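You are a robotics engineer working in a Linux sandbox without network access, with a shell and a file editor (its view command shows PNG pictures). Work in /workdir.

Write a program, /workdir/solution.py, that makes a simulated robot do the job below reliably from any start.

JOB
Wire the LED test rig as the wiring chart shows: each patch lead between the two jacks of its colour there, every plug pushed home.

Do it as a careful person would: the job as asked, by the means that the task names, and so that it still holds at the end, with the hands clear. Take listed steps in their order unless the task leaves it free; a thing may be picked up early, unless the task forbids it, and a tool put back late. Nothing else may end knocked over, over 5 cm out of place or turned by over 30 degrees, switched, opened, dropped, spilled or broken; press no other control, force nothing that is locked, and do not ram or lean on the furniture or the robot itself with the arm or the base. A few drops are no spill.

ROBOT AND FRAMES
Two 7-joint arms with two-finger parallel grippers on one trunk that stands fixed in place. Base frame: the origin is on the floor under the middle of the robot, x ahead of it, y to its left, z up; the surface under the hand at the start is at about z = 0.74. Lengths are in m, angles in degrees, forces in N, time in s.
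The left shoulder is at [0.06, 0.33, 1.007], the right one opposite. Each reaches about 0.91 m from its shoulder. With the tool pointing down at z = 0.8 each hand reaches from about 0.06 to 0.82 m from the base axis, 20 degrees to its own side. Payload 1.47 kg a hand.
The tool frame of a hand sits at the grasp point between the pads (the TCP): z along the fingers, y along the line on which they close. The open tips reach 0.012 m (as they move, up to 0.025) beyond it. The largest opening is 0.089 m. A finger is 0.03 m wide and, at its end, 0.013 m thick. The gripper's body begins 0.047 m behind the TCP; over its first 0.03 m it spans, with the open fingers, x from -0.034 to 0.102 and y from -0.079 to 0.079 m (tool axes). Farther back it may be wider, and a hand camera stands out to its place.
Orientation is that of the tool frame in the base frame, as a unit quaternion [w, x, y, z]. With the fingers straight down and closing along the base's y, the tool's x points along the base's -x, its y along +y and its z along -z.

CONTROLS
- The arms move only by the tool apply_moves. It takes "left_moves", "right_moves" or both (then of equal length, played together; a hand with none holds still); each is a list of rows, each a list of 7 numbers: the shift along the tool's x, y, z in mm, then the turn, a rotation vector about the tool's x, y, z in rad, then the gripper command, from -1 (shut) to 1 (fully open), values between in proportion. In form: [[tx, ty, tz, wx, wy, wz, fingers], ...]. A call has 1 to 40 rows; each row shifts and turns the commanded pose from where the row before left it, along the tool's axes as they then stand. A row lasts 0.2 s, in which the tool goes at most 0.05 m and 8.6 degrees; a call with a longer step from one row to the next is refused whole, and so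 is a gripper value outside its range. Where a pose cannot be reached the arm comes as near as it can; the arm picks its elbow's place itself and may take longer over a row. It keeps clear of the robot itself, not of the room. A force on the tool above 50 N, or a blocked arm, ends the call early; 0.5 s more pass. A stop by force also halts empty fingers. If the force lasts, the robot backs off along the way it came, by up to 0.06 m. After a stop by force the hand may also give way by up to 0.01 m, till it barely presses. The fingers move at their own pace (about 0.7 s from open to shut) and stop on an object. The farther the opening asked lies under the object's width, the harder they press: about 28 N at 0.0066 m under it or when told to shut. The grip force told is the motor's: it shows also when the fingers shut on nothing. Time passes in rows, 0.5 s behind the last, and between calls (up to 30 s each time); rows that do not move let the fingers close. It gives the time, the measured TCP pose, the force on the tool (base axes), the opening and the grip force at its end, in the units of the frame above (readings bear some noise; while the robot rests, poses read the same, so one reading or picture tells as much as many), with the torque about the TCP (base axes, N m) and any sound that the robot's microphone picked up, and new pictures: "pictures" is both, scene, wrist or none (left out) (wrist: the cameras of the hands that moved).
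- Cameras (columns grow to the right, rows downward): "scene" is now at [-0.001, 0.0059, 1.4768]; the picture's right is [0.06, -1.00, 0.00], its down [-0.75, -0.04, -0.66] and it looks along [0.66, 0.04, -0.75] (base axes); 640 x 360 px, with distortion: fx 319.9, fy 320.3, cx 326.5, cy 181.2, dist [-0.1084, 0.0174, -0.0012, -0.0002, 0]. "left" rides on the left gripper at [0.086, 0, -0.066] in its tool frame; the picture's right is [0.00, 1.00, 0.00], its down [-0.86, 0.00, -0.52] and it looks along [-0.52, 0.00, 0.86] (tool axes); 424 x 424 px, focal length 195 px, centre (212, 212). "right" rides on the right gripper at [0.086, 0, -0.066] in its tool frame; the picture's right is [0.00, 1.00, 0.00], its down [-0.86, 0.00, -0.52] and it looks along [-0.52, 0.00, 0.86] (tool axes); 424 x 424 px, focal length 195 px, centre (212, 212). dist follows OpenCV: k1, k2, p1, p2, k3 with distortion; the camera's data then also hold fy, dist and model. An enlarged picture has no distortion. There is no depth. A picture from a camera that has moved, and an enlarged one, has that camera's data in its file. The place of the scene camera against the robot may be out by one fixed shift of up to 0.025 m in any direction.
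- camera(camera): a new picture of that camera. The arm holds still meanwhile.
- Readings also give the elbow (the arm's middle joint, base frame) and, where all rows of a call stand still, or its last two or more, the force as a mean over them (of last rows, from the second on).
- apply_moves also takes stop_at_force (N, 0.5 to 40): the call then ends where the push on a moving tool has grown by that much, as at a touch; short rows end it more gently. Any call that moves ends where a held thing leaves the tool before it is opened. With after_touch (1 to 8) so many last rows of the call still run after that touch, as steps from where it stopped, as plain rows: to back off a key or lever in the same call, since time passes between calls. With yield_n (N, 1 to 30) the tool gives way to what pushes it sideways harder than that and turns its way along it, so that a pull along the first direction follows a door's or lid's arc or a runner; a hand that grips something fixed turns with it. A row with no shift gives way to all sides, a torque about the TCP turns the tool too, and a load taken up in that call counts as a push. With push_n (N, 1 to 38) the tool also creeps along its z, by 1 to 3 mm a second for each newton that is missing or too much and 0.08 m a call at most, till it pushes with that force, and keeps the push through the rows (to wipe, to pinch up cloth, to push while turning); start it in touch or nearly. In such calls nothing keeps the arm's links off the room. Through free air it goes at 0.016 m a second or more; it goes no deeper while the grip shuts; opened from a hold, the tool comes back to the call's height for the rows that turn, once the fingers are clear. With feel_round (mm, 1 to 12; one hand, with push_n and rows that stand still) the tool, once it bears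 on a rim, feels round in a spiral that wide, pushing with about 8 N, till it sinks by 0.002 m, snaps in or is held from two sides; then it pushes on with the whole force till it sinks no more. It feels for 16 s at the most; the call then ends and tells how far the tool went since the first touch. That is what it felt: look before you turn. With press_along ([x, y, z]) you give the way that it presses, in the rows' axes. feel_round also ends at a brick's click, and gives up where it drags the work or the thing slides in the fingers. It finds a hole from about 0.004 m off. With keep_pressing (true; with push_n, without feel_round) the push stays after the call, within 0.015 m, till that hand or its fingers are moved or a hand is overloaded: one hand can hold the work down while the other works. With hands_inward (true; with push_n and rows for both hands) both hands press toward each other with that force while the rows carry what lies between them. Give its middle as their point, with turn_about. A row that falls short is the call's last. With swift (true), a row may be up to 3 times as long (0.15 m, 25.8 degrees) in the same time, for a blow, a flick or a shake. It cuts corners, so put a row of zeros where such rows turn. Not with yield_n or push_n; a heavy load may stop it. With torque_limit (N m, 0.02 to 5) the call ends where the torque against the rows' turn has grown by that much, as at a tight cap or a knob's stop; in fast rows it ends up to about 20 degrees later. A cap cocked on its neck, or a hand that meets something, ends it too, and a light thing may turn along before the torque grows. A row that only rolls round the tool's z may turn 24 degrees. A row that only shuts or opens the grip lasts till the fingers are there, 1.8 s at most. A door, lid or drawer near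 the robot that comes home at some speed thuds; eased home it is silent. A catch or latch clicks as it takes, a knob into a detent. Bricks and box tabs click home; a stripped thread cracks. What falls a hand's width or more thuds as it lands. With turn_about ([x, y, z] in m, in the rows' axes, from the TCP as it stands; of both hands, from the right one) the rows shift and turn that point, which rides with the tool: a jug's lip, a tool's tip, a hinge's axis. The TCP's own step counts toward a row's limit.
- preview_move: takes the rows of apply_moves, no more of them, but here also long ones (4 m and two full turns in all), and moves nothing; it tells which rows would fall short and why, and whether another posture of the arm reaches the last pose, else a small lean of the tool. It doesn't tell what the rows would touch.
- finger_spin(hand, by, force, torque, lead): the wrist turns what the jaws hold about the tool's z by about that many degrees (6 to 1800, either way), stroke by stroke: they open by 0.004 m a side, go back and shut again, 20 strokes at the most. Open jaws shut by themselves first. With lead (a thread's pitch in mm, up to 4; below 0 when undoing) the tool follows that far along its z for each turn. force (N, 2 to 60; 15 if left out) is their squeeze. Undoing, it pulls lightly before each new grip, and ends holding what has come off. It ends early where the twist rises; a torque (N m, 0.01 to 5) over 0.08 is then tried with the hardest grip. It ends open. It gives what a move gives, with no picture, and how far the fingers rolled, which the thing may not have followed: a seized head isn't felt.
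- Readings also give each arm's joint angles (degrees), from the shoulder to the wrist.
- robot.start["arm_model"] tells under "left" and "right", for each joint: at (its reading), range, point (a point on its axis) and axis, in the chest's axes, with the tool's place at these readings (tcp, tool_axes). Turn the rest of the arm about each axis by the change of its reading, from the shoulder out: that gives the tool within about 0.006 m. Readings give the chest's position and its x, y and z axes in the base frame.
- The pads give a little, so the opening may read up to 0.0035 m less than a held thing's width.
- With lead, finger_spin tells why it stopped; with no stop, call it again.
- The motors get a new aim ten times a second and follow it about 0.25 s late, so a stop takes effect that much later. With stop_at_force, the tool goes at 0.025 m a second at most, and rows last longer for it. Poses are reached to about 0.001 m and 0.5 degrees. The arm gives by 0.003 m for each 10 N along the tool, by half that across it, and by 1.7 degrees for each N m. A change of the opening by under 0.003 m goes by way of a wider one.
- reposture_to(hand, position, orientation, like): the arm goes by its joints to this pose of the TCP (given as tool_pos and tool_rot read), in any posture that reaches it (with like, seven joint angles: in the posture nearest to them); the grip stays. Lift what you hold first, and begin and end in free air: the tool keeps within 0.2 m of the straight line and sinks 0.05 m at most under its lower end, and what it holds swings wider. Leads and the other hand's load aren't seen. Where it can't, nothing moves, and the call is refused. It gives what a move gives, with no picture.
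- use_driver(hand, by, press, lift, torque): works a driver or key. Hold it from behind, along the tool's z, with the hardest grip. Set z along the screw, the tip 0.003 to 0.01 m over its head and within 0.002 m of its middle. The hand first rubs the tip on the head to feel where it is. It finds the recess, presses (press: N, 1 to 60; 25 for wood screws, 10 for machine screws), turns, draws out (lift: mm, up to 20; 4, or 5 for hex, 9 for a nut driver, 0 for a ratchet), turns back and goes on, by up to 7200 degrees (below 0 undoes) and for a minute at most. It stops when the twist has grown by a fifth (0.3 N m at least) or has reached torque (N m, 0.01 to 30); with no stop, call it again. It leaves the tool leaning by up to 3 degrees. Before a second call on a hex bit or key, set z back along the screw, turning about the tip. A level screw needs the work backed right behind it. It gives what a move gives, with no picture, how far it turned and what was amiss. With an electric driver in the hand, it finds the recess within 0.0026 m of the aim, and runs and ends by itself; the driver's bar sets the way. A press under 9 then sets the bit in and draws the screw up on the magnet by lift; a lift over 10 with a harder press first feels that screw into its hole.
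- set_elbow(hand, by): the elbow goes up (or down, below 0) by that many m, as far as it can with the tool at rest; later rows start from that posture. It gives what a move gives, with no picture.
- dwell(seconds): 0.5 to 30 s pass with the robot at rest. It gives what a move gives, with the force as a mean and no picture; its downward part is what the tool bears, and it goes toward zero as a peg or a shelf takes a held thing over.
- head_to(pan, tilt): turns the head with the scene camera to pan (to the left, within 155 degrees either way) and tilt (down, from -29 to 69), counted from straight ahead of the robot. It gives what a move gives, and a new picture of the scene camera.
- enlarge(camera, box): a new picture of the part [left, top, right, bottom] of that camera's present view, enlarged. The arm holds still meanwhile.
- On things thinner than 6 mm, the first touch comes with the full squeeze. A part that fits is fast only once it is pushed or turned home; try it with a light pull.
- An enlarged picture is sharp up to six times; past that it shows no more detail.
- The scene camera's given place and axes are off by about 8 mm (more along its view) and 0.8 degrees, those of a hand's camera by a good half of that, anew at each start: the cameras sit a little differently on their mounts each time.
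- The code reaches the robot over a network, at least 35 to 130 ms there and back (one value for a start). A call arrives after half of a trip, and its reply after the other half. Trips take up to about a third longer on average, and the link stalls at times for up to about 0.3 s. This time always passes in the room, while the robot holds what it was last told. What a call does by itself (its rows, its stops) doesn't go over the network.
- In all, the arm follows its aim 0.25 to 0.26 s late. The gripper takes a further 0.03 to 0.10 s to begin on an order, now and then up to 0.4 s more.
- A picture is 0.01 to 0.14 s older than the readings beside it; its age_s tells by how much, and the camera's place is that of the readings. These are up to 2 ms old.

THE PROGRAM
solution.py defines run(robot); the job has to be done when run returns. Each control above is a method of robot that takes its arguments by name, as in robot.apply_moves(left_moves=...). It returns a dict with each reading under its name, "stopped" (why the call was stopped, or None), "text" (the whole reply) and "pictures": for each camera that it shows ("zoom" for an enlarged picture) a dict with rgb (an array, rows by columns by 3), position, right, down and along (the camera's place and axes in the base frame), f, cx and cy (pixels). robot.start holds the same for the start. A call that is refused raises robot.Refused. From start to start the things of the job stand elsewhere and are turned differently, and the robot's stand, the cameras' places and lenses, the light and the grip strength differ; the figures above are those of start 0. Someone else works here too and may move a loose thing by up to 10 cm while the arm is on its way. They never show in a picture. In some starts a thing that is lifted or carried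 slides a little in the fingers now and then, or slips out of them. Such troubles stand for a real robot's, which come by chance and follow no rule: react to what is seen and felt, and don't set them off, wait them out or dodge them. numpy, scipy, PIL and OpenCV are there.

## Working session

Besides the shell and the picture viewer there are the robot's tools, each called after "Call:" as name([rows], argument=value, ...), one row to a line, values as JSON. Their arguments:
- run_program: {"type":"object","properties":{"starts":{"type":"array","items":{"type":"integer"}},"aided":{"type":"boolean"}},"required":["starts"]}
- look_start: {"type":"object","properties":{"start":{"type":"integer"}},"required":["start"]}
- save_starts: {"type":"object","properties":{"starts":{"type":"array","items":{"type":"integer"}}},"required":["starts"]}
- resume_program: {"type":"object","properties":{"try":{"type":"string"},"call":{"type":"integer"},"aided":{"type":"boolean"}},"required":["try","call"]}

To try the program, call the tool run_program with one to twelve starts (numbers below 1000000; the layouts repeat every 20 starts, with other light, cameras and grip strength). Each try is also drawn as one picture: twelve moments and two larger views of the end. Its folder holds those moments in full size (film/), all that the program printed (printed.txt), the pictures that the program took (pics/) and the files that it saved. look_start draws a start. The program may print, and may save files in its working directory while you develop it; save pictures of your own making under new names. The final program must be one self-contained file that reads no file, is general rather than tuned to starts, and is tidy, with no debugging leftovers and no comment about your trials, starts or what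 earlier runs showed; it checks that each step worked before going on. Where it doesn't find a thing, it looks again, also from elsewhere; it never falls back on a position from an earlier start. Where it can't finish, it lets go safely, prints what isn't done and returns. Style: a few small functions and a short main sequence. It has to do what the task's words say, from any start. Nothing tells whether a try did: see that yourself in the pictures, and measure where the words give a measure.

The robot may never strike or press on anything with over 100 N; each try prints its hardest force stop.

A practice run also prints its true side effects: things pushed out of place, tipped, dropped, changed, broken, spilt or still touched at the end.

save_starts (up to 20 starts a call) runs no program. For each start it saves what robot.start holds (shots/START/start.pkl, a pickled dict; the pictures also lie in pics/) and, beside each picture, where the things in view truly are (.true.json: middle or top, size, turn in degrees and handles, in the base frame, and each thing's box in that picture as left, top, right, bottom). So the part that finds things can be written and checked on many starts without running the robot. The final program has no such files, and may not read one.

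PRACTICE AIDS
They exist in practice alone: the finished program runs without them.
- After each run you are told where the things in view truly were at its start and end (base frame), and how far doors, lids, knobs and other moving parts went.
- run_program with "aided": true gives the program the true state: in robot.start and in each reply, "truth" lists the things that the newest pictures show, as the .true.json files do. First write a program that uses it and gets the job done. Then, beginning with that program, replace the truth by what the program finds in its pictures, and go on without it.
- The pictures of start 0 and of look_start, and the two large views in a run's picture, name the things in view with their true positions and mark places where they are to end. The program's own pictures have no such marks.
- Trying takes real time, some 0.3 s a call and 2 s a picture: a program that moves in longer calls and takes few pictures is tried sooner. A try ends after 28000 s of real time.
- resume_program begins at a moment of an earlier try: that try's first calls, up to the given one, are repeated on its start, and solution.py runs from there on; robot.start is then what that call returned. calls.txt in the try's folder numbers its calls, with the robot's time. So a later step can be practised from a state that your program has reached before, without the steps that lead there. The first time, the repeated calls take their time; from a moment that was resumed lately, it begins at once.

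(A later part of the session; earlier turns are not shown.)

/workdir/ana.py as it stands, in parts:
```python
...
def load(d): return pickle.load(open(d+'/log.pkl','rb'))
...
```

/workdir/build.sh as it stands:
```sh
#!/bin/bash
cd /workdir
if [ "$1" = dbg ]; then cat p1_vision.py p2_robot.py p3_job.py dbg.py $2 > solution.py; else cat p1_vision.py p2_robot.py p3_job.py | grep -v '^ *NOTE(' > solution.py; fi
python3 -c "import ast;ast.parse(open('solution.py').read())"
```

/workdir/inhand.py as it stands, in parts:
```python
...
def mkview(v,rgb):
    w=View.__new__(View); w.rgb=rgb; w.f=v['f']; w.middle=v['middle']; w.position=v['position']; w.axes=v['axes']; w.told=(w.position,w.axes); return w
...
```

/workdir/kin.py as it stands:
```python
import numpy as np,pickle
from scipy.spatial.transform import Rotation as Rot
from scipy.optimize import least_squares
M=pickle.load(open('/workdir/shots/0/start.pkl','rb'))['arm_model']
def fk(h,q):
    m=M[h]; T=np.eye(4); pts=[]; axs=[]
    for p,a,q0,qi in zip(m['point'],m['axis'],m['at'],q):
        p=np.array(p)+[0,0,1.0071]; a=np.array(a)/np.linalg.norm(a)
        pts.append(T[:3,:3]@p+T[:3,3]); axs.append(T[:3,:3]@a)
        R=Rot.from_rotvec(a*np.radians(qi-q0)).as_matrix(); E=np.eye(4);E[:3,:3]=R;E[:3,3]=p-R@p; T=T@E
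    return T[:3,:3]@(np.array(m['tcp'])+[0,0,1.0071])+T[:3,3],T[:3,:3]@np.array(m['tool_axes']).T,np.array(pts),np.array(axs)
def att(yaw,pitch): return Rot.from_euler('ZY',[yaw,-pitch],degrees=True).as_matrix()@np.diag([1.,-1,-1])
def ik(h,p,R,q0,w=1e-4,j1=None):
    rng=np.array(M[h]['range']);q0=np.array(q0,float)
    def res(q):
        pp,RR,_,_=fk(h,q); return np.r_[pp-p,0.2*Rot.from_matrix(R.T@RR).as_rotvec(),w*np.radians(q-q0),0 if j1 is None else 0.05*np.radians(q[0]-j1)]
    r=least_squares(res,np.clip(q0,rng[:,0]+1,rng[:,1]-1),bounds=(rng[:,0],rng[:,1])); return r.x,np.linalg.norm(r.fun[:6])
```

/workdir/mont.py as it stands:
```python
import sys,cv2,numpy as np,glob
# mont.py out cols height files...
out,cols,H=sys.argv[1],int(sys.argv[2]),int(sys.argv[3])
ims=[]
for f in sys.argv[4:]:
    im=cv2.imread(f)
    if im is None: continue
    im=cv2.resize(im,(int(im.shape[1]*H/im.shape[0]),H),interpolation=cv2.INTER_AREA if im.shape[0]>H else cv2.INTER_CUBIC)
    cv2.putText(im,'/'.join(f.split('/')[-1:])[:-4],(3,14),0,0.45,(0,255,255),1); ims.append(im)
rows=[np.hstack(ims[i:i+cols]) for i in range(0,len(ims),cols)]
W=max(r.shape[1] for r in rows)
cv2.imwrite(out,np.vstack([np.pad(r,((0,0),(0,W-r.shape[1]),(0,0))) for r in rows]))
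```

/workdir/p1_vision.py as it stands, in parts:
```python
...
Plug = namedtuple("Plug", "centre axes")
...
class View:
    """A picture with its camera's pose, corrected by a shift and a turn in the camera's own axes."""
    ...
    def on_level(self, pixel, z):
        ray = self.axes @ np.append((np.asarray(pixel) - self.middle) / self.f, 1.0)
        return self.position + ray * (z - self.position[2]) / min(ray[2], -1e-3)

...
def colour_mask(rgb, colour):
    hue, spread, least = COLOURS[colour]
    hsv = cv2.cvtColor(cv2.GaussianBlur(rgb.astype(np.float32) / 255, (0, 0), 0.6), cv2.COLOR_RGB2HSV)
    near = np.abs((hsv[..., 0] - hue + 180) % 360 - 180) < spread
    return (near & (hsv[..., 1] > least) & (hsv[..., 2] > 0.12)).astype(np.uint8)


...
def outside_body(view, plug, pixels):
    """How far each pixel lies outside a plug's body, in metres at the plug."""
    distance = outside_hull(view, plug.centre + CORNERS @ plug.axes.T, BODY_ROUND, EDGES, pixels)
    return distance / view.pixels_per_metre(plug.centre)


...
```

```bash
cd /workdir && cat dbg.py rep.py && ./build.sh dbg
```

```text
import pickle, traceback
_LOG = []
def _plain(v):
    if isinstance(v, View): return {"view": dict(rgb=None, f=v.f, middle=v.middle, position=v.position, axes=v.axes)}
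    if isinstance(v, (Plug, Pose)): return tuple(v)
    if isinstance(v, list): return [_plain(x) for x in v]
    return v
def NOTE(tag, **kw):
    _LOG.append(("note", tag, {k: _plain(v) for k, v in kw.items()}))
class _Logger:
    def __init__(self, robot):
        self._r, self.start, self.Refused = robot, robot.start, robot.Refused
        _LOG.append(("start", {}, robot.start))
    def __getattr__(self, name):
        def call(**kw):
            try:
                r = getattr(self._r, name)(**kw)
            except self._r.Refused as e:
                _LOG.append(("refused", (name, kw), str(e))); raise
            _LOG.append((name, kw, r)); return r
        return call
_run = run
def run(robot):
    try:
        _run(_Logger(robot))
    except Exception:
        traceback.print_exc(limit=-3)
    finally:
        pickle.dump(_LOG, open("log.pkl", "wb"))
import sys,numpy as np
from ana import load,extra,short
from scipy.spatial.transform import Rotation
np.set_printoptions(precision=1,suppress=True,linewidth=220)
def qR(q): w,x,y,z=q; return Rotation.from_quat([x,y,z,w]).as_matrix()
def report(d):
    n=0; job=None; held=None; ref=None; out=[]; downs=[]; tips=[]; seen={}; hold=False
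    for e in load(d):
        if e[0] not in('note','start','refused'): n+=1
        if e[0]=='refused': out.append(f'{n} REFUSED {e[1][0]} {e[2][:150]}')
        if e[0]=='note':
            k=e[2]
            if e[1]=='job': job=k['info']; ref=None
            elif e[1]=='down': downs.append(round(k['err'][2]*1000))
            elif e[1]=='entered': tips.append(round(k['tip'][2]*1000))
            elif e[1]=='learned':
                i=k['info']
                if i[3]>0.2 or abs(i[2][2]-787.2)>1: out.append(f'{n} learned {i}')
            elif e[1] in('setback','felt','event'): out.append(f"{n} {job} {e[1]} {k.get('info',k.get('tip',0)*1000)}")
        r=e[2] if e[0] in('apply_moves','reposture_to') else None
        if r:
            kw=e[1]; h=kw.get('hand') or ('left' if 'left_moves' in kw else 'right')
            x=[short(l) for l in extra(r)]; x=[l for l in x if l!='heard: snap' and not l.endswith('touch')]
            if x: out.append(f"{n} {h[0]} {job} {' | '.join(x)[:230]}")
            F=np.linalg.norm(r[h+'_ft_force'])
            if F>5 and not kw.get('stop_at_force') and not kw.get('push_n'): out.append(f'{n} {h[0]} {job} force {r[h+"_ft_force"]}')
            P=np.array(r[h+'_tool_pos']); R=qR(r[h+'_tool_rot'])
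            if job and r[h+'_grasp_force']>5 and 0.01<r[h+'_gripper_width']<0.015:
                tr=[t for t in r.get('truth',[]) if t['name']==job[0]+' banana plug' and np.linalg.norm(t['centre']-P)<0.06]
                if tr:
                    c=R.T@(tr[0]['centre']-P)*1000
                    if ref is None: ref=c
                    if np.linalg.norm(c-ref)>2.0: out.append(f"{n} {h[0]} {job} SLID {c-ref} tilt {tr[0]['tilt']} F {r[h+'_ft_force']} z {P[2]:.3f}"); ref=c
        if e[0] not in('note','refused'):
            for t in e[2].get('truth',[]):
                if 'plug' in t['name'] or 'lead' in t['name'] or 'centre' not in t: continue
                L=seen.setdefault(t['name'],[])
                if L and min(np.linalg.norm(np.array(t['centre'])-c) for c in L)>0.005 and 'capacitor' not in t['name']: out.append(f"{n} MOVED {t['name']} {L[-1]} -> {t['centre']}")
                L.append(t['centre'])
    print('==',d,'down',downs,'tip',tips)
    for l in out[:40]: print('  ',l)
for d in sys.argv[1:]: report(d)
```

Call:
run_program(starts=[6,9,10], aided=true)

```text
start 6: the program ran to its end; ended at 452 s after 255 calls; force stops 0; side effects: none; picture: runs/014_start6/film.png
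truly, at the start (base frame, m): red patch lead middle [0.485, -0.082, 0.743]; red banana plug middle [0.483, 0.111, 0.746], turned -80.0 degrees; red banana plug middle [0.487, -0.274, 0.746], turned -78.0 degrees; yellow patch lead middle [0.399, -0.096, 0.743]; yellow banana plug middle [0.389, 0.097, 0.746], turned -104.0 degrees; yellow banana plug middle [0.408, -0.288, 0.746], turned -77.0 degrees; green patch lead middle [0.532, -0.043, 0.743]; green banana plug middle [0.527, 0.15, 0.746], turned -75.0 degrees; green banana plug middle [0.537, -0.235, 0.746], turned -71.0 degrees; blue patch lead middle [0.44, -0.091, 0.743]; blue banana plug middle [0.434, 0.102, 0.746], turned -107.0 degrees; blue banana plug middle [0.446, -0.283, 0.746], turned -75.0 degrees; heat sink middle [0.495, 0.23, 0.791], turned -90.0 degrees; smoothing capacitor middle [0.415, 0.226, 0.765], turned -90.0 degrees; fuse carrier middle [0.495, 0.283, 0.765], turned -90.0 degrees; smoothing capacitor middle [0.415, 0.28, 0.765], turned -90.0 degrees
truly, at the end (base frame, m): red patch lead middle [0.631, -0.003, 0.859]; red banana plug middle [0.596, 0.113, 0.795], turned -9.0 degrees; red banana plug middle [0.596, -0.119, 0.795], turned -171.0 degrees; yellow patch lead middle [0.589, -0.246, 0.821]; yellow banana plug middle [0.596, -0.167, 0.795], turned -16.0 degrees; yellow banana plug middle [0.596, -0.235, 0.795], turned -176.0 degrees; green patch lead middle [0.607, -0.142, 0.858]; green banana plug middle [0.596, -0.003, 0.795], turned -13.0 degrees; green banana plug middle [0.596, -0.283, 0.795], turned -177.0 degrees; blue patch lead middle [0.619, 0.012, 0.897]; blue banana plug middle [0.596, 0.065, 0.795], turned -9.0 degrees; blue banana plug middle [0.596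, -0.051, 0.795], turned -169.0 degrees; yellow duster middle [0.349, -0.491, 0.761]; cube relay middle [0.495, 0.334, 0.78], turned -90.0 degrees; square rectifier middle [0.415, 0.334, 0.755], turned -90.0 degrees; smoothing capacitor middle [0.415, 0.28, 0.765], turned -90.0 degrees
Trying again: the blue plug was not where it had been seen.
All four leads are plugged in.

start 9: the program ran to its end; ended at 413 s after 238 calls; force stops 0; side effects: none; picture: runs/014_start9/film.png
truly, at the start (base frame, m): red patch lead middle [0.482, -0.008, 0.743]; red banana plug middle [0.487, 0.184, 0.746], turned -82.0 degrees; red banana plug middle [0.477, -0.2, 0.746], turned -81.0 degrees; yellow patch lead middle [0.402, 0.011, 0.743]; yellow banana plug middle [0.396, 0.204, 0.746], turned -105.0 degrees; yellow banana plug middle [0.409, -0.181, 0.746], turned -77.0 degrees; green patch lead middle [0.535, 0.004, 0.743]; green banana plug middle [0.531, 0.197, 0.746], turned -76.0 degrees; green banana plug middle [0.538, -0.188, 0.746], turned -72.0 degrees; blue patch lead middle [0.45, -0.033, 0.743]; blue banana plug middle [0.454, 0.16, 0.746], turned -110.0 degrees; blue banana plug middle [0.445, -0.225, 0.746], turned -78.0 degrees; heat sink middle [0.495, 0.28, 0.791], turned -90.0 degrees; smoothing capacitor middle [0.415, 0.276, 0.765], turned -90.0 degrees; smoothing capacitor middle [0.415, 0.33, 0.765], turned -90.0 degrees; fuse carrier middle [0.495, 0.333, 0.765], turned -90.0 degrees
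truly, at the end (base frame, m): red patch lead middle [0.635, 0.052, 0.858]; red banana plug middle [0.596, 0.163, 0.795], turned -6.0 degrees; red banana plug middle [0.596, -0.069, 0.795], turned -169.0 degrees; yellow patch lead middle [0.59, -0.195, 0.821]; yellow banana plug middle [0.596, -0.117, 0.795], turned -15.0 degrees; yellow banana plug middle [0.596, -0.185, 0.795], turned -174.0 degrees; green patch lead middle [0.61, -0.092, 0.857]; green banana plug middle [0.596, 0.047, 0.795], turned -11.0 degrees; green banana plug middle [0.596, -0.233, 0.795], turned -175.0 degrees; blue patch lead middle [0.636, 0.071, 0.857]; blue banana plug middle [0.596, 0.115, 0.795], turned -9.0 degrees; blue banana plug middle [0.596, -0.001, 0.795], turned -168.0 degrees; yellow duster middle [0.349, -0.441, 0.761]; cube relay middle [0.495, 0.384, 0.78], turned -90.0 degrees; square rectifier middle [0.415, 0.384, 0.755], turned -90.0 degrees; smoothing capacitor middle [0.415, 0.33, 0.765], turned -90.0 degrees
All four leads are plugged in.

start 10: the program ran to its end; ended at 572 s after 316 calls; force stops 0; side effects: none; picture: runs/014_start10/film.png
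truly, at the start (base frame, m): red patch lead middle [0.491, -0.102, 0.743]; red banana plug middle [0.49, 0.09, 0.746], turned -80.0 degrees; red banana plug middle [0.493, -0.295, 0.746], turned -79.0 degrees; yellow patch lead middle [0.412, -0.09, 0.743]; yellow banana plug middle [0.414, 0.102, 0.746], turned -107.0 degrees; yellow banana plug middle [0.411, -0.283, 0.746], turned -80.0 degrees; green patch lead middle [0.533, -0.11, 0.743]; green banana plug middle [0.527, 0.082, 0.746], turned -75.0 degrees; green banana plug middle [0.54, -0.303, 0.746], turned -71.0 degrees; blue patch lead middle [0.455, -0.128, 0.743]; blue banana plug middle [0.446, 0.065, 0.746], turned -106.0 degrees; blue banana plug middle [0.463, -0.32, 0.746], turned -74.0 degrees; heat sink middle [0.495, 0.18, 0.791], turned -90.0 degrees; yellow duster middle [0.349, -0.541, 0.761]; smoothing capacitor middle [0.415, 0.176, 0.765], turned -90.0 degrees; smoothing capacitor middle [0.415, 0.23, 0.765], turned -90.0 degrees
truly, at the end (base frame, m): red patch lead middle [0.63, -0.051, 0.864]; red banana plug middle [0.596, 0.063, 0.795], turned -11.0 degrees; red banana plug middle [0.596, -0.169, 0.795], turned -173.0 degrees; yellow patch lead middle [0.592, -0.296, 0.823]; yellow banana plug middle [0.596, -0.217, 0.795], turned -15.0 degrees; yellow banana plug middle [0.596, -0.285, 0.795], turned -178.0 degrees; green patch lead middle [0.61, -0.193, 0.857]; green banana plug middle [0.596, -0.053, 0.795], turned -15.0 degrees; green banana plug middle [0.596, -0.333, 0.795], turned -180.0 degrees; blue patch lead middle [0.647, -0.036, 0.861]; blue banana plug middle [0.596, 0.015, 0.795], turned -12.0 degrees; blue banana plug middle [0.596, -0.101, 0.795], turned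 -171.0 degrees; yellow duster middle [0.349, -0.541, 0.761]; cube relay middle [0.495, 0.284, 0.78], turned -90.0 degrees; supply chassis middle [0.48, 0.475, 0.774], turned -90.0 degrees; square rectifier middle [0.415, 0.284, 0.755], turned -90.0 degrees
All four leads are plugged in.
```

```bash
cd /workdir && python3 rep.py runs/014_start6 runs/014_start9 runs/014_start10; cat ana.py
```

```text
== runs/014_start6 down [2, 3, -1, 0, 0, 0, 0, 0, 1] tip [-18, -14, -19, -17, -18, -18, -18, -19]
   75 r ('green', 7) SLID [-4.5  0.  -3.9] tilt 90 F [1.1, 0.4, 0.7] z 0.770
   150 ('blue', 3) setback the blue plug was not where it had been seen
== runs/014_start9 down [4, 0, 4, 0, 0, 0, 1, 1, 0, 0] tip [-17, -15, -18, -17, -18, -17, -16, -19]
   50 l ('green', 2) SLID [-1.4  0.6 -5.2] tilt 90 F [-0.1, 0.0, -0.3] z 0.770
   78 r ('green', 7) SLID [-4.2  0.3 -3.6] tilt 90 F [-0.7, -0.1, 0.9] z 0.770
   236 r ('yellow', 6) right hand out of reach, approached as far as the arm can: row 7 (row 7: the arm would meet the robot's body; short by 0.009 m and
== runs/014_start10 down [0, 4, 0, 0, 0, 2, 0, 0, -1] tip [-18, -16, -17, -17, -18, -18, -19, -18]
   73 r ('green', 7) SLID [-6.3  0.3 -3.6] tilt 90 F [0.3, 0.4, -0.3] z 0.770
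   307 ('yellow', 6) event ('doubt', [7])
import pickle,sys,numpy as np,cv2,re
from kin import fk
np.set_printoptions(precision=1,suppress=True,linewidth=220)
def load(d): return pickle.load(open(d+'/log.pkl','rb'))
def extra(r): return [l for l in r['text'].split('\n') if not l.startswith(('left_','right_','time','chest','head','left joints','right joints','hardest','stops so'))]
def lowest(h,q):
    p,R,P,A=fk(h,q); return P[5]
def short(x):
    x=re.sub(r'the force on the tool changed by as much as was asked.*','touch',x); x=re.sub(r' \((left|right) hand\)','',x)
    return x.replace('stopped in row','STOP')[:130]
def dump(d,a=0,b=10**6,brief=False):
    n=0
    for e in load(d):
        if e[0] not in('note','start','refused'): n+=1
        if not a<=n<=b: continue
        if e[0]=='note':
            if brief and e[1] in('hold','scan'): continue
            print('   #',n,e[1],*[(v*1000 if isinstance(v,np.ndarray) and v.shape==(3,) else v) for k,v in e[2].items() if k in('err','tip','info')])
        elif e[0]=='refused': print('   REFUSED',e[1][0],e[2][:200])
        elif e[0] in('apply_moves','reposture_to'):
            kw,r=e[1:]; h=kw.get('hand') or ('left' if 'left_moves' in kw else 'right')
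            if brief and not extra(r): continue
            o=''.join(f' {k[:5]}={v}' for k,v in kw.items() if k in('stop_at_force','push_n','feel_round'))
            print(n,e[0][:3],h[0],len(kw.get(h+'_moves',[])),o,f"t{r['time']:.0f}",np.round(np.array(r[h+'_tool_pos'])*1000).astype(int),'F',np.round(r[h+'_ft_force']).astype(int),f"w{r[h+'_gripper_width']*1000:.1f}",*([] if brief else [np.round(r[h+'_joint angles']).astype(int),'wz%.0f'%(1000*lowest(h,r[h+'_joint angles'])[2])]),*[short(x) for x in extra(r)])
        elif e[0]=='preview_move' and 'short' in e[2]['text']: print(n,'preview',e[2]['text'][:300])
if __name__=='__main__':
    a=sys.argv[2:]; brief='b' in a
    dump(sys.argv[1],*[int(x) for x in a if x!='b'],brief=brief)
```

View /workdir/runs/014_start10/film.png

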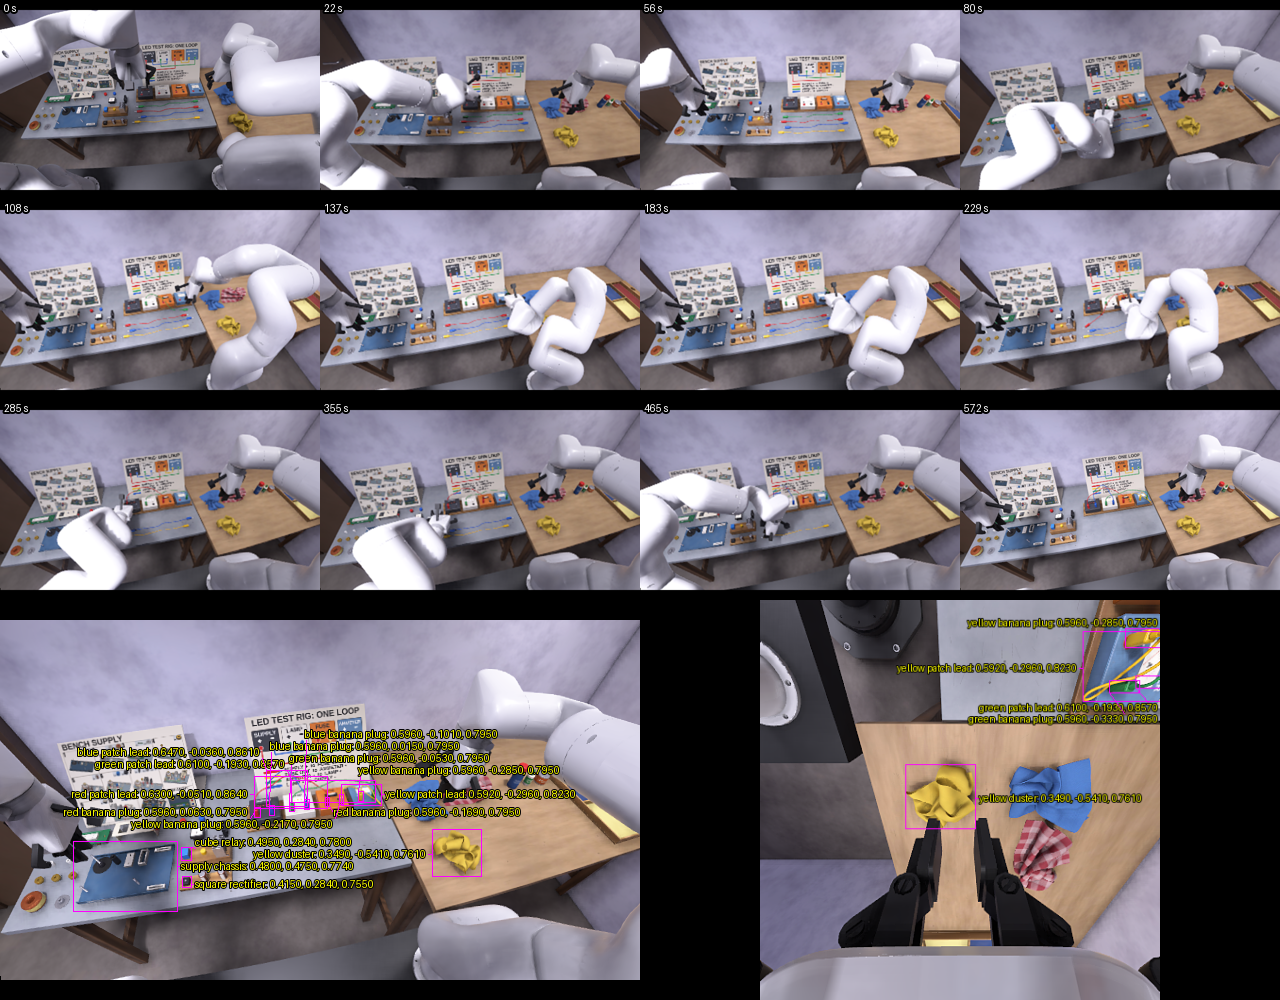

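```bash
cd /workdir && python3 ana.py runs/014_start6 56 95; echo; python3 ana.py runs/014_start6 136 160; echo;  python3 ana.py runs/014_start9 228 238; echo; python3 ana.py runs/014_start10 300 316
```

```text
56 app l 17  stop_=5 t88 [572   3 826] F [-1 -2  3] w12.7 [ 20  51  31 121  38 -68 -29] wz867
   # 56 dab [ 0.2  0.2 -6.5]
57 app l 19  stop_=16 t92 [572   2 814] F [ 1 -1  2] w12.7 [ 21  53  30 120  36 -69 -28] wz854 heard: snap STOP 16: touch
   # 57 entered [  0.3  -0.1 -18.3]
58 app l 3  t93 [573   3 814] F [0 0 0] w22.1 [ 21  52  30 120  37 -69 -28] wz856
59 app l 7  t95 [493  21 851] F [ 0  0 -2] w22.1 [ 21  42  36 137  43 -76 -23] wz891
60 app l 12  t98 [435 221 991] F [ 0 -1 -1] w22.1 [ 10 -30  12 180   8 -36   2] wz1025
61 rep l 0  t101 [ 380  421 1020] F [ 0 -1  0] w22.1 [  -5  -29   -9  135   -4   74 -102] wz1267
   # 63 scan
   # 63 job ('green', 7)
65 app r 12  t106 [ 530 -251  853] F [-1  0  0] w21.5 [  5   9   1 127  14  42 -85] wz1095
67 app r 7  t108 [ 533 -240  832] F [ 0 -1  0] w21.5 [ 22  21  -2 113 -25  60 -48] wz1077
   # 68 examined [0.96, 0.96]
69 app r 4  t109 [ 533 -239  788] F [0 0 0] w21.5 [ 22  26  -2 115 -26  54 -45] wz1034
70 app r 7  stop_=5 t111 [ 534 -238  773] F [ 0 -1  0] w21.5 [ 22  28  -2 115 -27  53 -44] wz1020 STOP 6: touch
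   # 70 down [0.9 0.4 2.6]
71 app r 3  t113 [ 534 -238  775] F [0 1 3] w13.2 [ 22  28  -2 114 -27  53 -44] wz1021
72 app r 5  t114 [ 519 -239  775] F [0 1 1] w12.7 [ 22  26  -2 117 -27  53 -44] wz1022
73 app r 3  t116 [ 519 -239  775] F [-1 -1  0] w22.3 [ 22  26  -2 117 -27  53 -44] wz1022
74 app r 4  stop_=5 t117 [ 519 -239  770] F [0 0 0] w22.3 [ 22  26  -2 118 -28  52 -43] wz1017
   # 74 down [ 0.1  0.2 -0.6]
75 app r 3  t119 [ 519 -239  770] F [1 0 1] w13.2 [ 22  26  -2 118 -28  52 -43] wz1017
76 app r 5  t120 [ 519 -239  820] F [0 0 1] w13.2 [ 22  20  -1 117 -26  58 -46] wz1067
77 app r 19  t126 [ 503 -283  854] F [0 1 0] w13.2 [-31  38  43 162  13 -80 -23] wz896
   # 78 hold
   # 78 refit (array([-1.7, -0. , 24.8]), 62.6)
79 app r 7  t128 [ 575 -284  848] F [0 1 1] w13.2 [-30  38  41 150  14 -67 -26] wz900
80 app r 6  t130 [ 575 -284  838] F [0 1 0] w13.2 [-29  40  40 149  14 -67 -26] wz893
81 app r 18  stop_=5 t133 [ 575 -283  830] F [-3  0  1] w13.2 [-29  42  40 149  14 -69 -28] wz886 STOP 12: touch
   # 81 dab [-0.7  0.4 -3.3]
82 app r 21  stop_=16 t136 [ 574 -284  819] F [-3  1  0] w13.0 [-28  45  38 148  11 -72 -28] wz871 heard: snap STOP 15: touch
   # 82 entered [ -0.9   0.3 -14.2]
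83 app r 3  t138 [ 576 -284  820] F [1 0 0] w21.5 [-28  45  38 148  12 -70 -28] wz873
84 app r 7  t140 [ 495 -288  859] F [0 0 1] w21.5 [-33  32  45 165  14 -76 -22] wz910
85 app r 8  t142 [ 437 -354  990] F [-1  0  0] w21.5 [-28 -32   0 178 -51 -36  29] wz1044
86 rep r 0  t146 [ 380 -420 1020] F [ 0  0 -1] w21.5 [  -4  -29   -9  135   -5   74 -101] wz1267
   # 88 scan
   # 88 job ('red', 4)
90 app r 11  t150 [ 487 -266  856] F [0 0 1] w21.5 [  6   2  -2 135  15  43 -95] wz1100
92 app r 7  t152 [ 487 -255  830] F [0 1 0] w21.5 [ 18  12   2 128 -30  54 -50] wz1075
   # 93 examined [0.96, 0.95]
94 app r 4  t154 [ 487 -255  789] F [0 0 0] w21.5 [ 18  17   1 128 -32  48 -46] wz1035
95 app r 3  t155 [ 487 -255  788] F [0 0 0] w21.5 [ 19  17   1 128 -33  48 -46] wz1034

136 app l 3  t227 [575 117 836] F [0 0 1] w12.3 [ 77  50 -48 143  12 -53  39] wz886
137 app l 17  stop_=5 t230 [575 117 832] F [ 0 -1  2] w12.3 [ 76  51 -48 143  11 -54  39] wz881 STOP 11: touch
   # 137 dab [ 1.8 -0.9 -0.1]
138 app l 4  t232 [571 117 835] F [-1  0  0] w12.3 [ 77  50 -48 144  12 -53  38] wz887
139 app l 3  t233 [571 117 836] F [ 1  0 -1] w12.3 [ 78  50 -48 144  12 -53  38] wz886
140 app l 18  stop_=5 t237 [572 117 826] F [2 0 4] w12.3 [ 76  52 -47 142  13 -54  39] wz874
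   # 140 dab [-0.1 -0.2 -6.2]
141 app l 19  stop_=16 t240 [572 117 814] F [2 0 1] w12.3 [ 75  54 -45 142  14 -56  40] wz863 heard: snap STOP 15: touch
   # 141 entered [ -0.2  -0.2 -17.2]
142 app l 3  t242 [571 117 814] F [0 0 0] w22.0 [ 75  54 -45 142  13 -55  40] wz865
143 app l 7  t244 [490 129 852] F [0 0 0] w22.0 [ 88  42 -49 159  20 -58  35] wz899
144 app l 11  t248 [435 275 991] F [-1  0  0] w22.0 [ 105   56 -127  174  -56  -68   66] wz1067
145 rep l 0  t252 [ 380  420 1020] F [0 0 0] w22.0 [  -6  -29   -8  135   -4   74 -102] wz1267
   # 147 scan
   # 147 job ('blue', 3)
149 app r 10  t256 [ 446 -277  855] F [ 0  0 -1] w21.9 [  7  -5  -3 143  14  42 -98] wz1100
   # 150 setback the blue plug was not where it had been seen
151 app r 7  t258 [ 447 -292  944] F [ 0 -1  0] w21.9 [  5 -14  -4 136  10  58 -96] wz1188
152 app r 6  t260 [ 413 -357  989] F [1 0 0] w21.9 [   1  -22  -10  135    6   69 -102] wz1235
153 rep r 0  t261 [ 380 -420 1020] F [-1  0  0] w21.9 [  -5  -29   -9  135   -4   74 -102] wz1266
   # 155 scan
   # 155 job ('blue', 3)
157 app r 11  t265 [ 446 -278  854] F [0 0 0] w21.9 [  6  -5  -2 143  14  42 -99] wz1099
159 app r 7  t268 [ 445 -263  831] F [ 1 -1  0] w21.9 [ 12   4   9 137 -31  52 -49] wz1076
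   # 160 examined [0.93, 0.95]

228 app r 6  t390 [ 573 -187  833] F [-1  0  0] w13.2 [-102  -62  120  147    2  -62   57] wz893
229 app r 3  t391 [ 573 -187  834] F [0 0 1] w13.2 [-102  -62  120  148    1  -61   57] wz894
230 app r 3  t392 [ 572 -187  835] F [0 0 0] w13.0 [-102  -62  120  148    0  -61   57] wz897
231 app r 3  t394 [ 573 -188  835] F [0 0 0] w13.0 [-102  -62  120  148    0  -62   57] wz896
232 app r 18  stop_=5 t398 [ 573 -187  823] F [ 0 -2  4] w13.3 [-103  -64  122  147    3  -62   58] wz884
   # 232 dab [ 0.3  0.1 -7.5]
233 app r 18  stop_=16 t402 [ 573 -187  811] F [ 1 -1  0] w13.3 [-104  -67  124  146    5  -64   58] wz871 heard: snap STOP 16: touch
   # 233 entered [  0.5   0.  -18.9]
234 app r 3  t403 [ 572 -187  811] F [1 1 0] w22.1 [-104  -66  123  146    4  -64   58] wz872
235 app r 7  t405 [ 491 -196  845] F [0 1 0] w22.1 [-91 -58 120 163   6 -67  56] wz905
236 app r 10  t408 [ 454 -271  981] F [ 0  0 -1] w22.1 [-97 -94  67 168 -45 -95  97] wz1088 right hand out of reach, approached as far as the arm can: row 7 (row 7: the arm would meet the robot's body; short by 0.009 m and
237 rep r 0  t413 [ 380 -420 1019] F [1 0 0] w22.1 [  -6  -29   -8  135   -4   74 -102] wz1266

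300 app r 3  t530 [ 573 -286  836] F [0 1 0] w12.9 [ 38  41 -32 150   1 -70  23] wz872
301 app r 18  stop_=5 t534 [ 573 -285  824] F [1 0 3] w12.9 [ 38  44 -32 149   2 -71  24] wz862
   # 301 dab [ 0.1  0.2 -6.6]
302 app r 19  stop_=16 t537 [ 573 -286  813] F [2 0 2] w12.9 [ 38  46 -31 148   2 -72  24] wz852 heard: snap STOP 15: touch
   # 302 entered [  0.4   0.  -17.5]
303 app r 3  t539 [ 573 -286  813] F [1 0 0] w22.0 [ 38  46 -31 148   2 -72  24] wz854
304 app r 7  t541 [ 490 -287  850] F [1 0 0] w22.0 [ 42  35 -32 166   4 -78  21] wz889
305 app r 9  t544 [ 436 -355  992] F [0 0 0] w22.0 [  97   43 -132  174  -58  -66   52] wz1053
306 rep r 0  t549 [ 380 -420 1020] F [ 0  0 -1] w22.0 [  -6  -29   -8  135   -4   74 -102] wz1267
   # 307 event ('doubt', [7])
308 app r 20  t555 [ 502 -333  824] F [0 1 0] w22.0 [ -85  -46  102  159  176   48 -129] wz972
309 app r 16  stop_=6 t558 [ 571 -334  826] F [0 1 0] w22.3 [ -98  -50  108  146  171   45 -125] wz970
310 app r 3  t560 [ 571 -333  826] F [1 2 0] w13.3 [ -99  -49  108  146  171   46 -126] wz970
311 app r 21  stop_=16 t562 [ 572 -334  825] F [0 0 1] w13.3 [ -99  -49  108  146  172   47 -126] wz968 STOP 7: touch
312 app r 3  t563 [ 572 -333  825] F [-1  0  0] w21.9 [ -98  -49  108  145  172   45 -125] wz970
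313 app r 7  t566 [ 491 -332  863] F [1 0 1] w21.9 [ -72  -45   88  161  169   42 -126] wz1007
314 app r 8  t568 [ 434 -375  990] F [0 1 0] w21.9 [ -22  -47   24  167  131   15 -118] wz1127
315 rep r 0  t572 [ 380 -420 1020] F [0 0 0] w21.9 [  -6  -29   -8  135   -4   74 -102] wz1267
```

```bash
cd /workdir && ls runs/014_start6/pics | tr '\n' ' ' | sed 's/[0-9]*_[a-z]*.json//g' | cut -c1-2500; cat inhand.py
```

```text
 000_left.png  000_right.png  000_scene.png  003_scene.png  004_zoom.png  006_left.png  009_left.png  011_left.png  014_left.png  016_left.png  018_left.png  024_right.png  026_right.png  028_right.png  031_right.png  033_right.png  036_right.png  040_scene.png  041_zoom.png  042_zoom.png  043_zoom.png  044_zoom.png  048_zoom.png  050_zoom.png  060_zoom.png  076_zoom.png  077_zoom.png  081_zoom.png  083_zoom.png  096_zoom.png  107_zoom.png  108_zoom.png  112_zoom.png  114_zoom.png  122_zoom.png  136_zoom.png  137_zoom.png  140_zoom.png  142_zoom.png  153_zoom.png  176_zoom.png  177_zoom.png  180_zoom.png  184_zoom.png  185_zoom.png  188_zoom.png  191_zoom.png  197_zoom.png  208_zoom.png  209_zoom.png  212_zoom.png  214_zoom.png  222_zoom.png  232_zoom.png  233_zoom.png  236_zoom.png  238_zoom.png  245_zoom.png  255_zoom.png  256_zoom.png  259_zoom.png  261_zoom.png  269_zoom.png  295_zoom.png 
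import sys,numpy as np,cv2
from ana import load
import importlib.util
src=''.join(open('/workdir/'+f).read() for f in ('p1_vision.py','p2_robot.py','p3_job.py'))
S={}; exec(src,S); globals().update(S)
def mkview(v,rgb):
    w=View.__new__(View); w.rgb=rgb; w.f=v['f']; w.middle=v['middle']; w.position=v['position']; w.axes=v['axes']; w.told=(w.position,w.axes); return w
def qR(q): w,x,y,z=q; return Rotation.from_quat([x,y,z,w]).as_matrix()
def cases(d):
    L=load(d); out=[]; colour=None; last=None; hand=None; mv=None
    for e in L:
        if e[0]=='enlarge': last=e; 
        if e[0] in('apply_moves','reposture_to'): mv=e[2]
        if e[0]=='note' and 'colour' in e[2]: colour=e[2]['colour']
        if e[0]=='note' and 'held' in e[2] and 'view' in e[2]:
            h=last[1]['camera']; r=last[2]
            v=mkview(e[2]['view']['view'],r['pictures']['zoom']['rgb'])
            P=np.array(mv[h+'_tool_pos']); R=qR(mv[h+'_tool_rot'])
            tr=[t for t in r.get('truth',[]) if t['name']==colour+' banana plug']
            tr=min(tr,key=lambda t:np.linalg.norm(t['centre']-P)) if tr else None
            out.append(dict(tag=e[1],colour=colour,hand=h,view=v,P=P,R=R,held=Plug(*e[2]['held']),truth=tr,t=mv['time']))
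    return out
def draw(v,plug,col=(255,255,255),im=None):
    im=v.rgb.copy() if im is None else im
    H,W=im.shape[:2]; px=np.stack(np.meshgrid(np.arange(W),np.arange(H)),-1).reshape(-1,2)
    m=(outside_body(v,plug,px)<0).reshape(H,W).astype(np.uint8)
    cv2.drawContours(im,cv2.findContours(m,cv2.RETR_LIST,cv2.CHAIN_APPROX_NONE)[0],-1,col,1)
    tip=v.project(plug.centre+plug.axes[:,0]*0.033); cv2.circle(im,tuple(int(x) for x in tip),3,col,1)
    return im
if __name__=='__main__':
    C=cases(sys.argv[1]); ims=[]
    for c in C:
        p=Plug(c['P']+c['R']@c['held'].centre,c['R']@c['held'].axes)
        t=c['truth']; mid=p.centre+p.axes[:,0]*0.0095
        print(c['tag'],c['colour'],c['hand'],c['view'].rgb.shape, np.round(c['R'].T@(t['centre']-mid)*1000,1) if t else None, t and t['tilt'], round(np.degrees(np.arccos(-p.axes[2,0]))))
        ims.append(cv2.resize(draw(c['view'],p),(260,260),interpolation=cv2.INTER_AREA))
    while len(ims)%6: ims.append(0*ims[0])
    cv2.imwrite('viz/inhand.png',np.vstack([np.hstack(ims[i:i+6]) for i in range(0,len(ims),6)])[...,::-1])
```

```bash
cd /workdir && python3 mont.py viz/m.png 3 420 runs/014_start6/pics/180_zoom.png runs/014_start6/pics/188_zoom.png runs/014_start6/pics/191_zoom.png && ls runs/014_start10/pics | grep png | tail -3 && python3 ana.py runs/014_start6 116 140
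```

```text
338_zoom.png
351_zoom.png
360_zoom.png
116 app l 7  t197 [486 105 832] F [0 1 0] w22.1 [ 19  31  16  98 -16  77 -10] wz1087
   # 117 examined [0.96, 0.95]
118 app l 4  t199 [486 104 788] F [-1  0  1] w22.1 [ 19  35  15  98 -17  73  -9] wz1044
119 app l 3  t200 [486 105 789] F [-1  0  0] w22.1 [ 19  35  15  99 -17  72 -10] wz1044
120 app l 3  t201 [487 104 788] F [0 1 0] w22.1 [ 19  35  15  98 -17  72  -9] wz1044
121 app l 3  t202 [486 104 789] F [ 0  0 -1] w22.1 [ 19  35  15  99 -16  72 -10] wz1045
122 app l 7  stop_=5 t204 [486 104 770] F [-1  0  0] w22.1 [ 19  37  14  99 -17  70  -9] wz1026
   # 122 down [-0.5 -0.4 -0.5]
123 app l 3  t206 [486 104 770] F [1 0 0] w13.0 [ 20  37  14  99 -17  70  -9] wz1026
124 app l 5  t207 [486 104 821] F [0 0 0] w13.0 [ 19  32  15  98 -16  76 -10] wz1076
125 app l 16  t211 [503 117 853] F [ 0 -1  0] w12.3 [ 90  43 -50 156  20 -55  35] wz901
   # 126 hold
   # 126 refit (array([-0.4, -0. , 26.3]), 65.1)
127 app l 7  t214 [573 117 847] F [0 0 1] w12.3 [ 78  48 -50 144  10 -52  38] wz898
128 app l 6  t215 [572 117 836] F [1 0 0] w12.3 [ 78  51 -49 143  12 -53  39] wz885
129 app l 3  t217 [572 117 836] F [ 0 -1  0] w12.3 [ 77  50 -49 143  11 -53  39] wz885
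130 app l 3  t218 [572 117 836] F [0 0 0] w12.3 [ 77  50 -49 143  11 -53  39] wz885
131 app l 3  t219 [574 118 836] F [0 0 0] w12.3 [ 77  50 -49 143  11 -53  39] wz887
132 app l 17  stop_=5 t222 [573 117 830] F [-1  0  1] w12.3 [ 77  51 -48 143  12 -53  39] wz881 STOP 12: touch
   # 132 dab [ 0.3 -0.1 -1.9]
133 app l 5  t224 [574 116 837] F [0 0 0] w12.3 [ 77  50 -49 143  12 -53  39] wz886
134 app l 3  t225 [575 118 835] F [ 0 -1  0] w12.3 [ 77  50 -48 143  11 -53  39] wz885
135 app l 3  t226 [574 117 836] F [-1  0  0] w12.3 [ 77  50 -49 143  12 -53  39] wz886
136 app l 3  t227 [575 117 836] F [0 0 1] w12.3 [ 77  50 -48 143  12 -53  39] wz886
137 app l 17  stop_=5 t230 [575 117 832] F [ 0 -1  2] w12.3 [ 76  51 -48 143  11 -54  39] wz881 STOP 11: touch
   # 137 dab [ 1.8 -0.9 -0.1]
138 app l 4  t232 [571 117 835] F [-1  0  0] w12.3 [ 77  50 -48 144  12 -53  38] wz887
139 app l 3  t233 [571 117 836] F [ 1  0 -1] w12.3 [ 78  50 -48 144  12 -53  38] wz886
140 app l 18  stop_=5 t237 [572 117 826] F [2 0 4] w12.3 [ 76  52 -47 142  13 -54  39] wz874
   # 140 dab [-0.1 -0.2 -6.2]
```

View /workdir/viz/m.png

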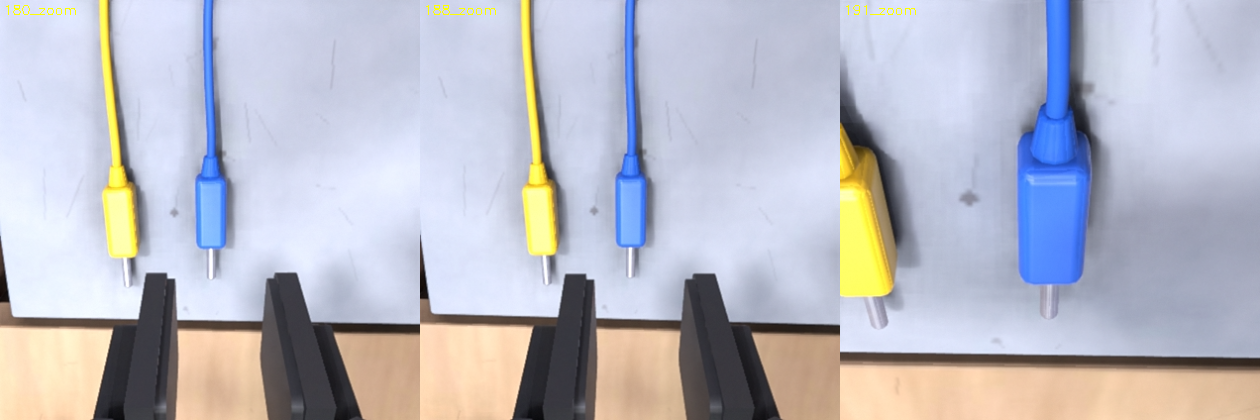

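```bash
cd /workdir && cat > t2.py <<'E'
from inhand import *
import json
for f in ('180','188'):
    rgb=cv2.imread(f'runs/014_start6/pics/{f}_zoom.png')[...,::-1].copy()
    hsv=cv2.cvtColor(rgb.astype(np.float32)/255,cv2.COLOR_RGB2HSV); H,W=rgb.shape[:2]
    print(rgb.shape, hsv[H//2-15:H//2+15,W//2-8:W//2+8].reshape(-1,3).mean(0), hsv[H//2-15:H//2+15,W//2-8:W//2+8].reshape(-1,3).std(0), hsv[100:120,400:420].reshape(-1,3).mean(0), colour_mask(rgb,'blue').sum())
L=load('runs/014_start6')
n=0
for e in L:
    if e[0] not in('note','start','refused'): n+=1
    if e[0]=='note' and e[1]=='learned': print(e[2]['info'])
    if n in (150,158) and e[0]=='enlarge':
        v=View(e[2]['pictures']['zoom']); print(v.on_level(np.array(v.rgb.shape[1::-1])/2,0.746))
E
python3 t2.py
```

```text
(424, 424, 3) [213.3   0.5   1. ] [1.3 0.  0. ] [226.2   0.1   0.9] 2831
(424, 424, 3) [216.3   0.5   1. ] [1.1 0.  0. ] [226.5   0.1   0.9] 3908
('left', array([-0.4,  0.4,  6.1,  0. ,  1.9, -5. ]), array([596.4, -85.1, 787.7]), 0.08, [6, 5, 3, 8, 6, 8])
('right', array([-4.4,  1.9, -0.5,  7.9, -7.1,  3.2]), array([596.2, -84.8, 787.4]), 0.09, [5, 4, 4, 7, 6, 8])
[ 0.5 -0.3  0.7]
[ 0.5 -0.3  0.7]
```

Call:
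save_starts(starts=[900,901,902,903,904,905,906,907,908,909,910,911,912,913,914,915,916,917,918,919])

```text
shots/900: start.pkl, pics/000_scene.true.json, pics/000_right.true.json, pics/000_left.true.json
shots/901: start.pkl, pics/000_scene.true.json, pics/000_right.true.json, pics/000_left.true.json
shots/902: start.pkl, pics/000_scene.true.json, pics/000_right.true.json, pics/000_left.true.json
shots/903: start.pkl, pics/000_scene.true.json, pics/000_right.true.json, pics/000_left.true.json
shots/904: start.pkl, pics/000_scene.true.json, pics/000_right.true.json, pics/000_left.true.json
shots/905: start.pkl, pics/000_scene.true.json, pics/000_right.true.json, pics/000_left.true.json
shots/906: start.pkl, pics/000_scene.true.json, pics/000_right.true.json, pics/000_left.true.json
shots/907: start.pkl, pics/000_scene.true.json, pics/000_right.true.json, pics/000_left.true.json
shots/908: start.pkl, pics/000_scene.true.json, pics/000_right.true.json, pics/000_left.true.json
shots/909: start.pkl, pics/000_scene.true.json, pics/000_right.true.json, pics/000_left.true.json
shots/910: start.pkl, pics/000_scene.true.json, pics/000_right.true.json, pics/000_left.true.json
shots/911: start.pkl, pics/000_scene.true.json, pics/000_right.true.json, pics/000_left.true.json
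shots/912: start.pkl, pics/000_scene.true.json, pics/000_right.true.json, pics/000_left.true.json
shots/913: start.pkl, pics/000_scene.true.json, pics/000_right.true.json, pics/000_left.true.json
shots/914: start.pkl, pics/000_scene.true.json, pics/000_right.true.json, pics/000_left.true.json
shots/915: start.pkl, pics/000_scene.true.json, pics/000_right.true.json, pics/000_left.true.json
shots/916: start.pkl, pics/000_scene.true.json, pics/000_right.true.json, pics/000_left.true.json
shots/917: start.pkl, pics/000_scene.true.json, pics/000_right.true.json, pics/000_left.true.json
shots/918: start.pkl, pics/000_scene.true.json, pics/000_right.true.json, pics/000_left.true.json
shots/919: start.pkl, pics/000_scene.true.json, pics/000_right.true.json, pics/000_left.true.json
```

```bash
cd /workdir && cat > hue.py <<'E'
from inhand import *
import glob,os
np.set_printoptions(precision=2,suppress=True)
def stats(d):
    L=load(d); last={}; out={}
    for e in L:
        if e[0]=='enlarge': last[e[1]['camera']]=e; recent=(last.get('_',[])+[e])[-2:]; last['_']=recent
        if e[0]=='note' and e[1]=='examined':
            p=Plug(*e[2]['plug'])
            for v,en in zip(e[2]['views'],last['_']):
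                v=mkview(v['view'],en[2]['pictures']['zoom']['rgb'])
                H,W=v.rgb.shape[:2]; px=np.stack(np.meshgrid(np.arange(W),np.arange(H)),-1).reshape(-1,2)
                dist=outside_body(v,p,px).reshape(H,W)
                hsv=cv2.cvtColor(cv2.GaussianBlur(v.rgb.astype(np.float32)/255,(0,0),0.6),cv2.COLOR_RGB2HSV)
                a=hsv[dist<-0.0008]; a[:,0]=(a[:,0]+60)%360-60
                out.setdefault((e[2]['colour'],en[1]['camera']),[]).append(a)
    return out
rows={}
for d in sorted(glob.glob('runs/01[14]_start*')+glob.glob('runs/009*')):
    if not os.path.exists(d+'/log.pkl'): continue
    for (c,h),a in stats(d).items():
        a=np.vstack(a); rows.setdefault(c,[]).append([*np.percentile(a[:,0],[3,50,97]),*np.percentile(a[:,1],[3,50]),*np.percentile(a[:,2],[3,50])])
for c,r in rows.items():
    r=np.array(r); print(c,len(r),'\n min',r.min(0),'\n med',np.median(r,0),'\n max',r.max(0))
E
python3 hue.py
```

```text
green 23 
 min [131.44 134.66 137.23   0.07   0.54   0.11   0.35] 
 med [137.28 139.67 141.26   0.43   0.58   0.26   0.51] 
 max [150.75 153.5  266.21   0.52   0.65   0.43   0.85]
red 23 
 min [-13.96  -8.84  -5.98   0.45   0.6    0.31   0.5 ] 
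 med [-3.91 -2.48 -1.54  0.57  0.7   0.38  0.69] 
 max [-2.01 -0.88 -0.18  0.64  0.73  0.62  1.  ]
blue 24 
 min [215.37 219.76 223.66   0.11   0.61   0.1    0.36] 
 med [221.91 223.97 226.23   0.57   0.69   0.4    0.74] 
 max [223.37 226.5  271.98   0.65   0.79   0.71   1.  ]
yellow 22 
 min [36.99 40.5  41.49  0.41  0.63  0.38  0.61] 
 med [39.54 43.23 44.74  0.61  0.75  0.44  0.86] 
 max [54.49 61.68 71.15  0.67  0.79  0.64  1.  ]
```

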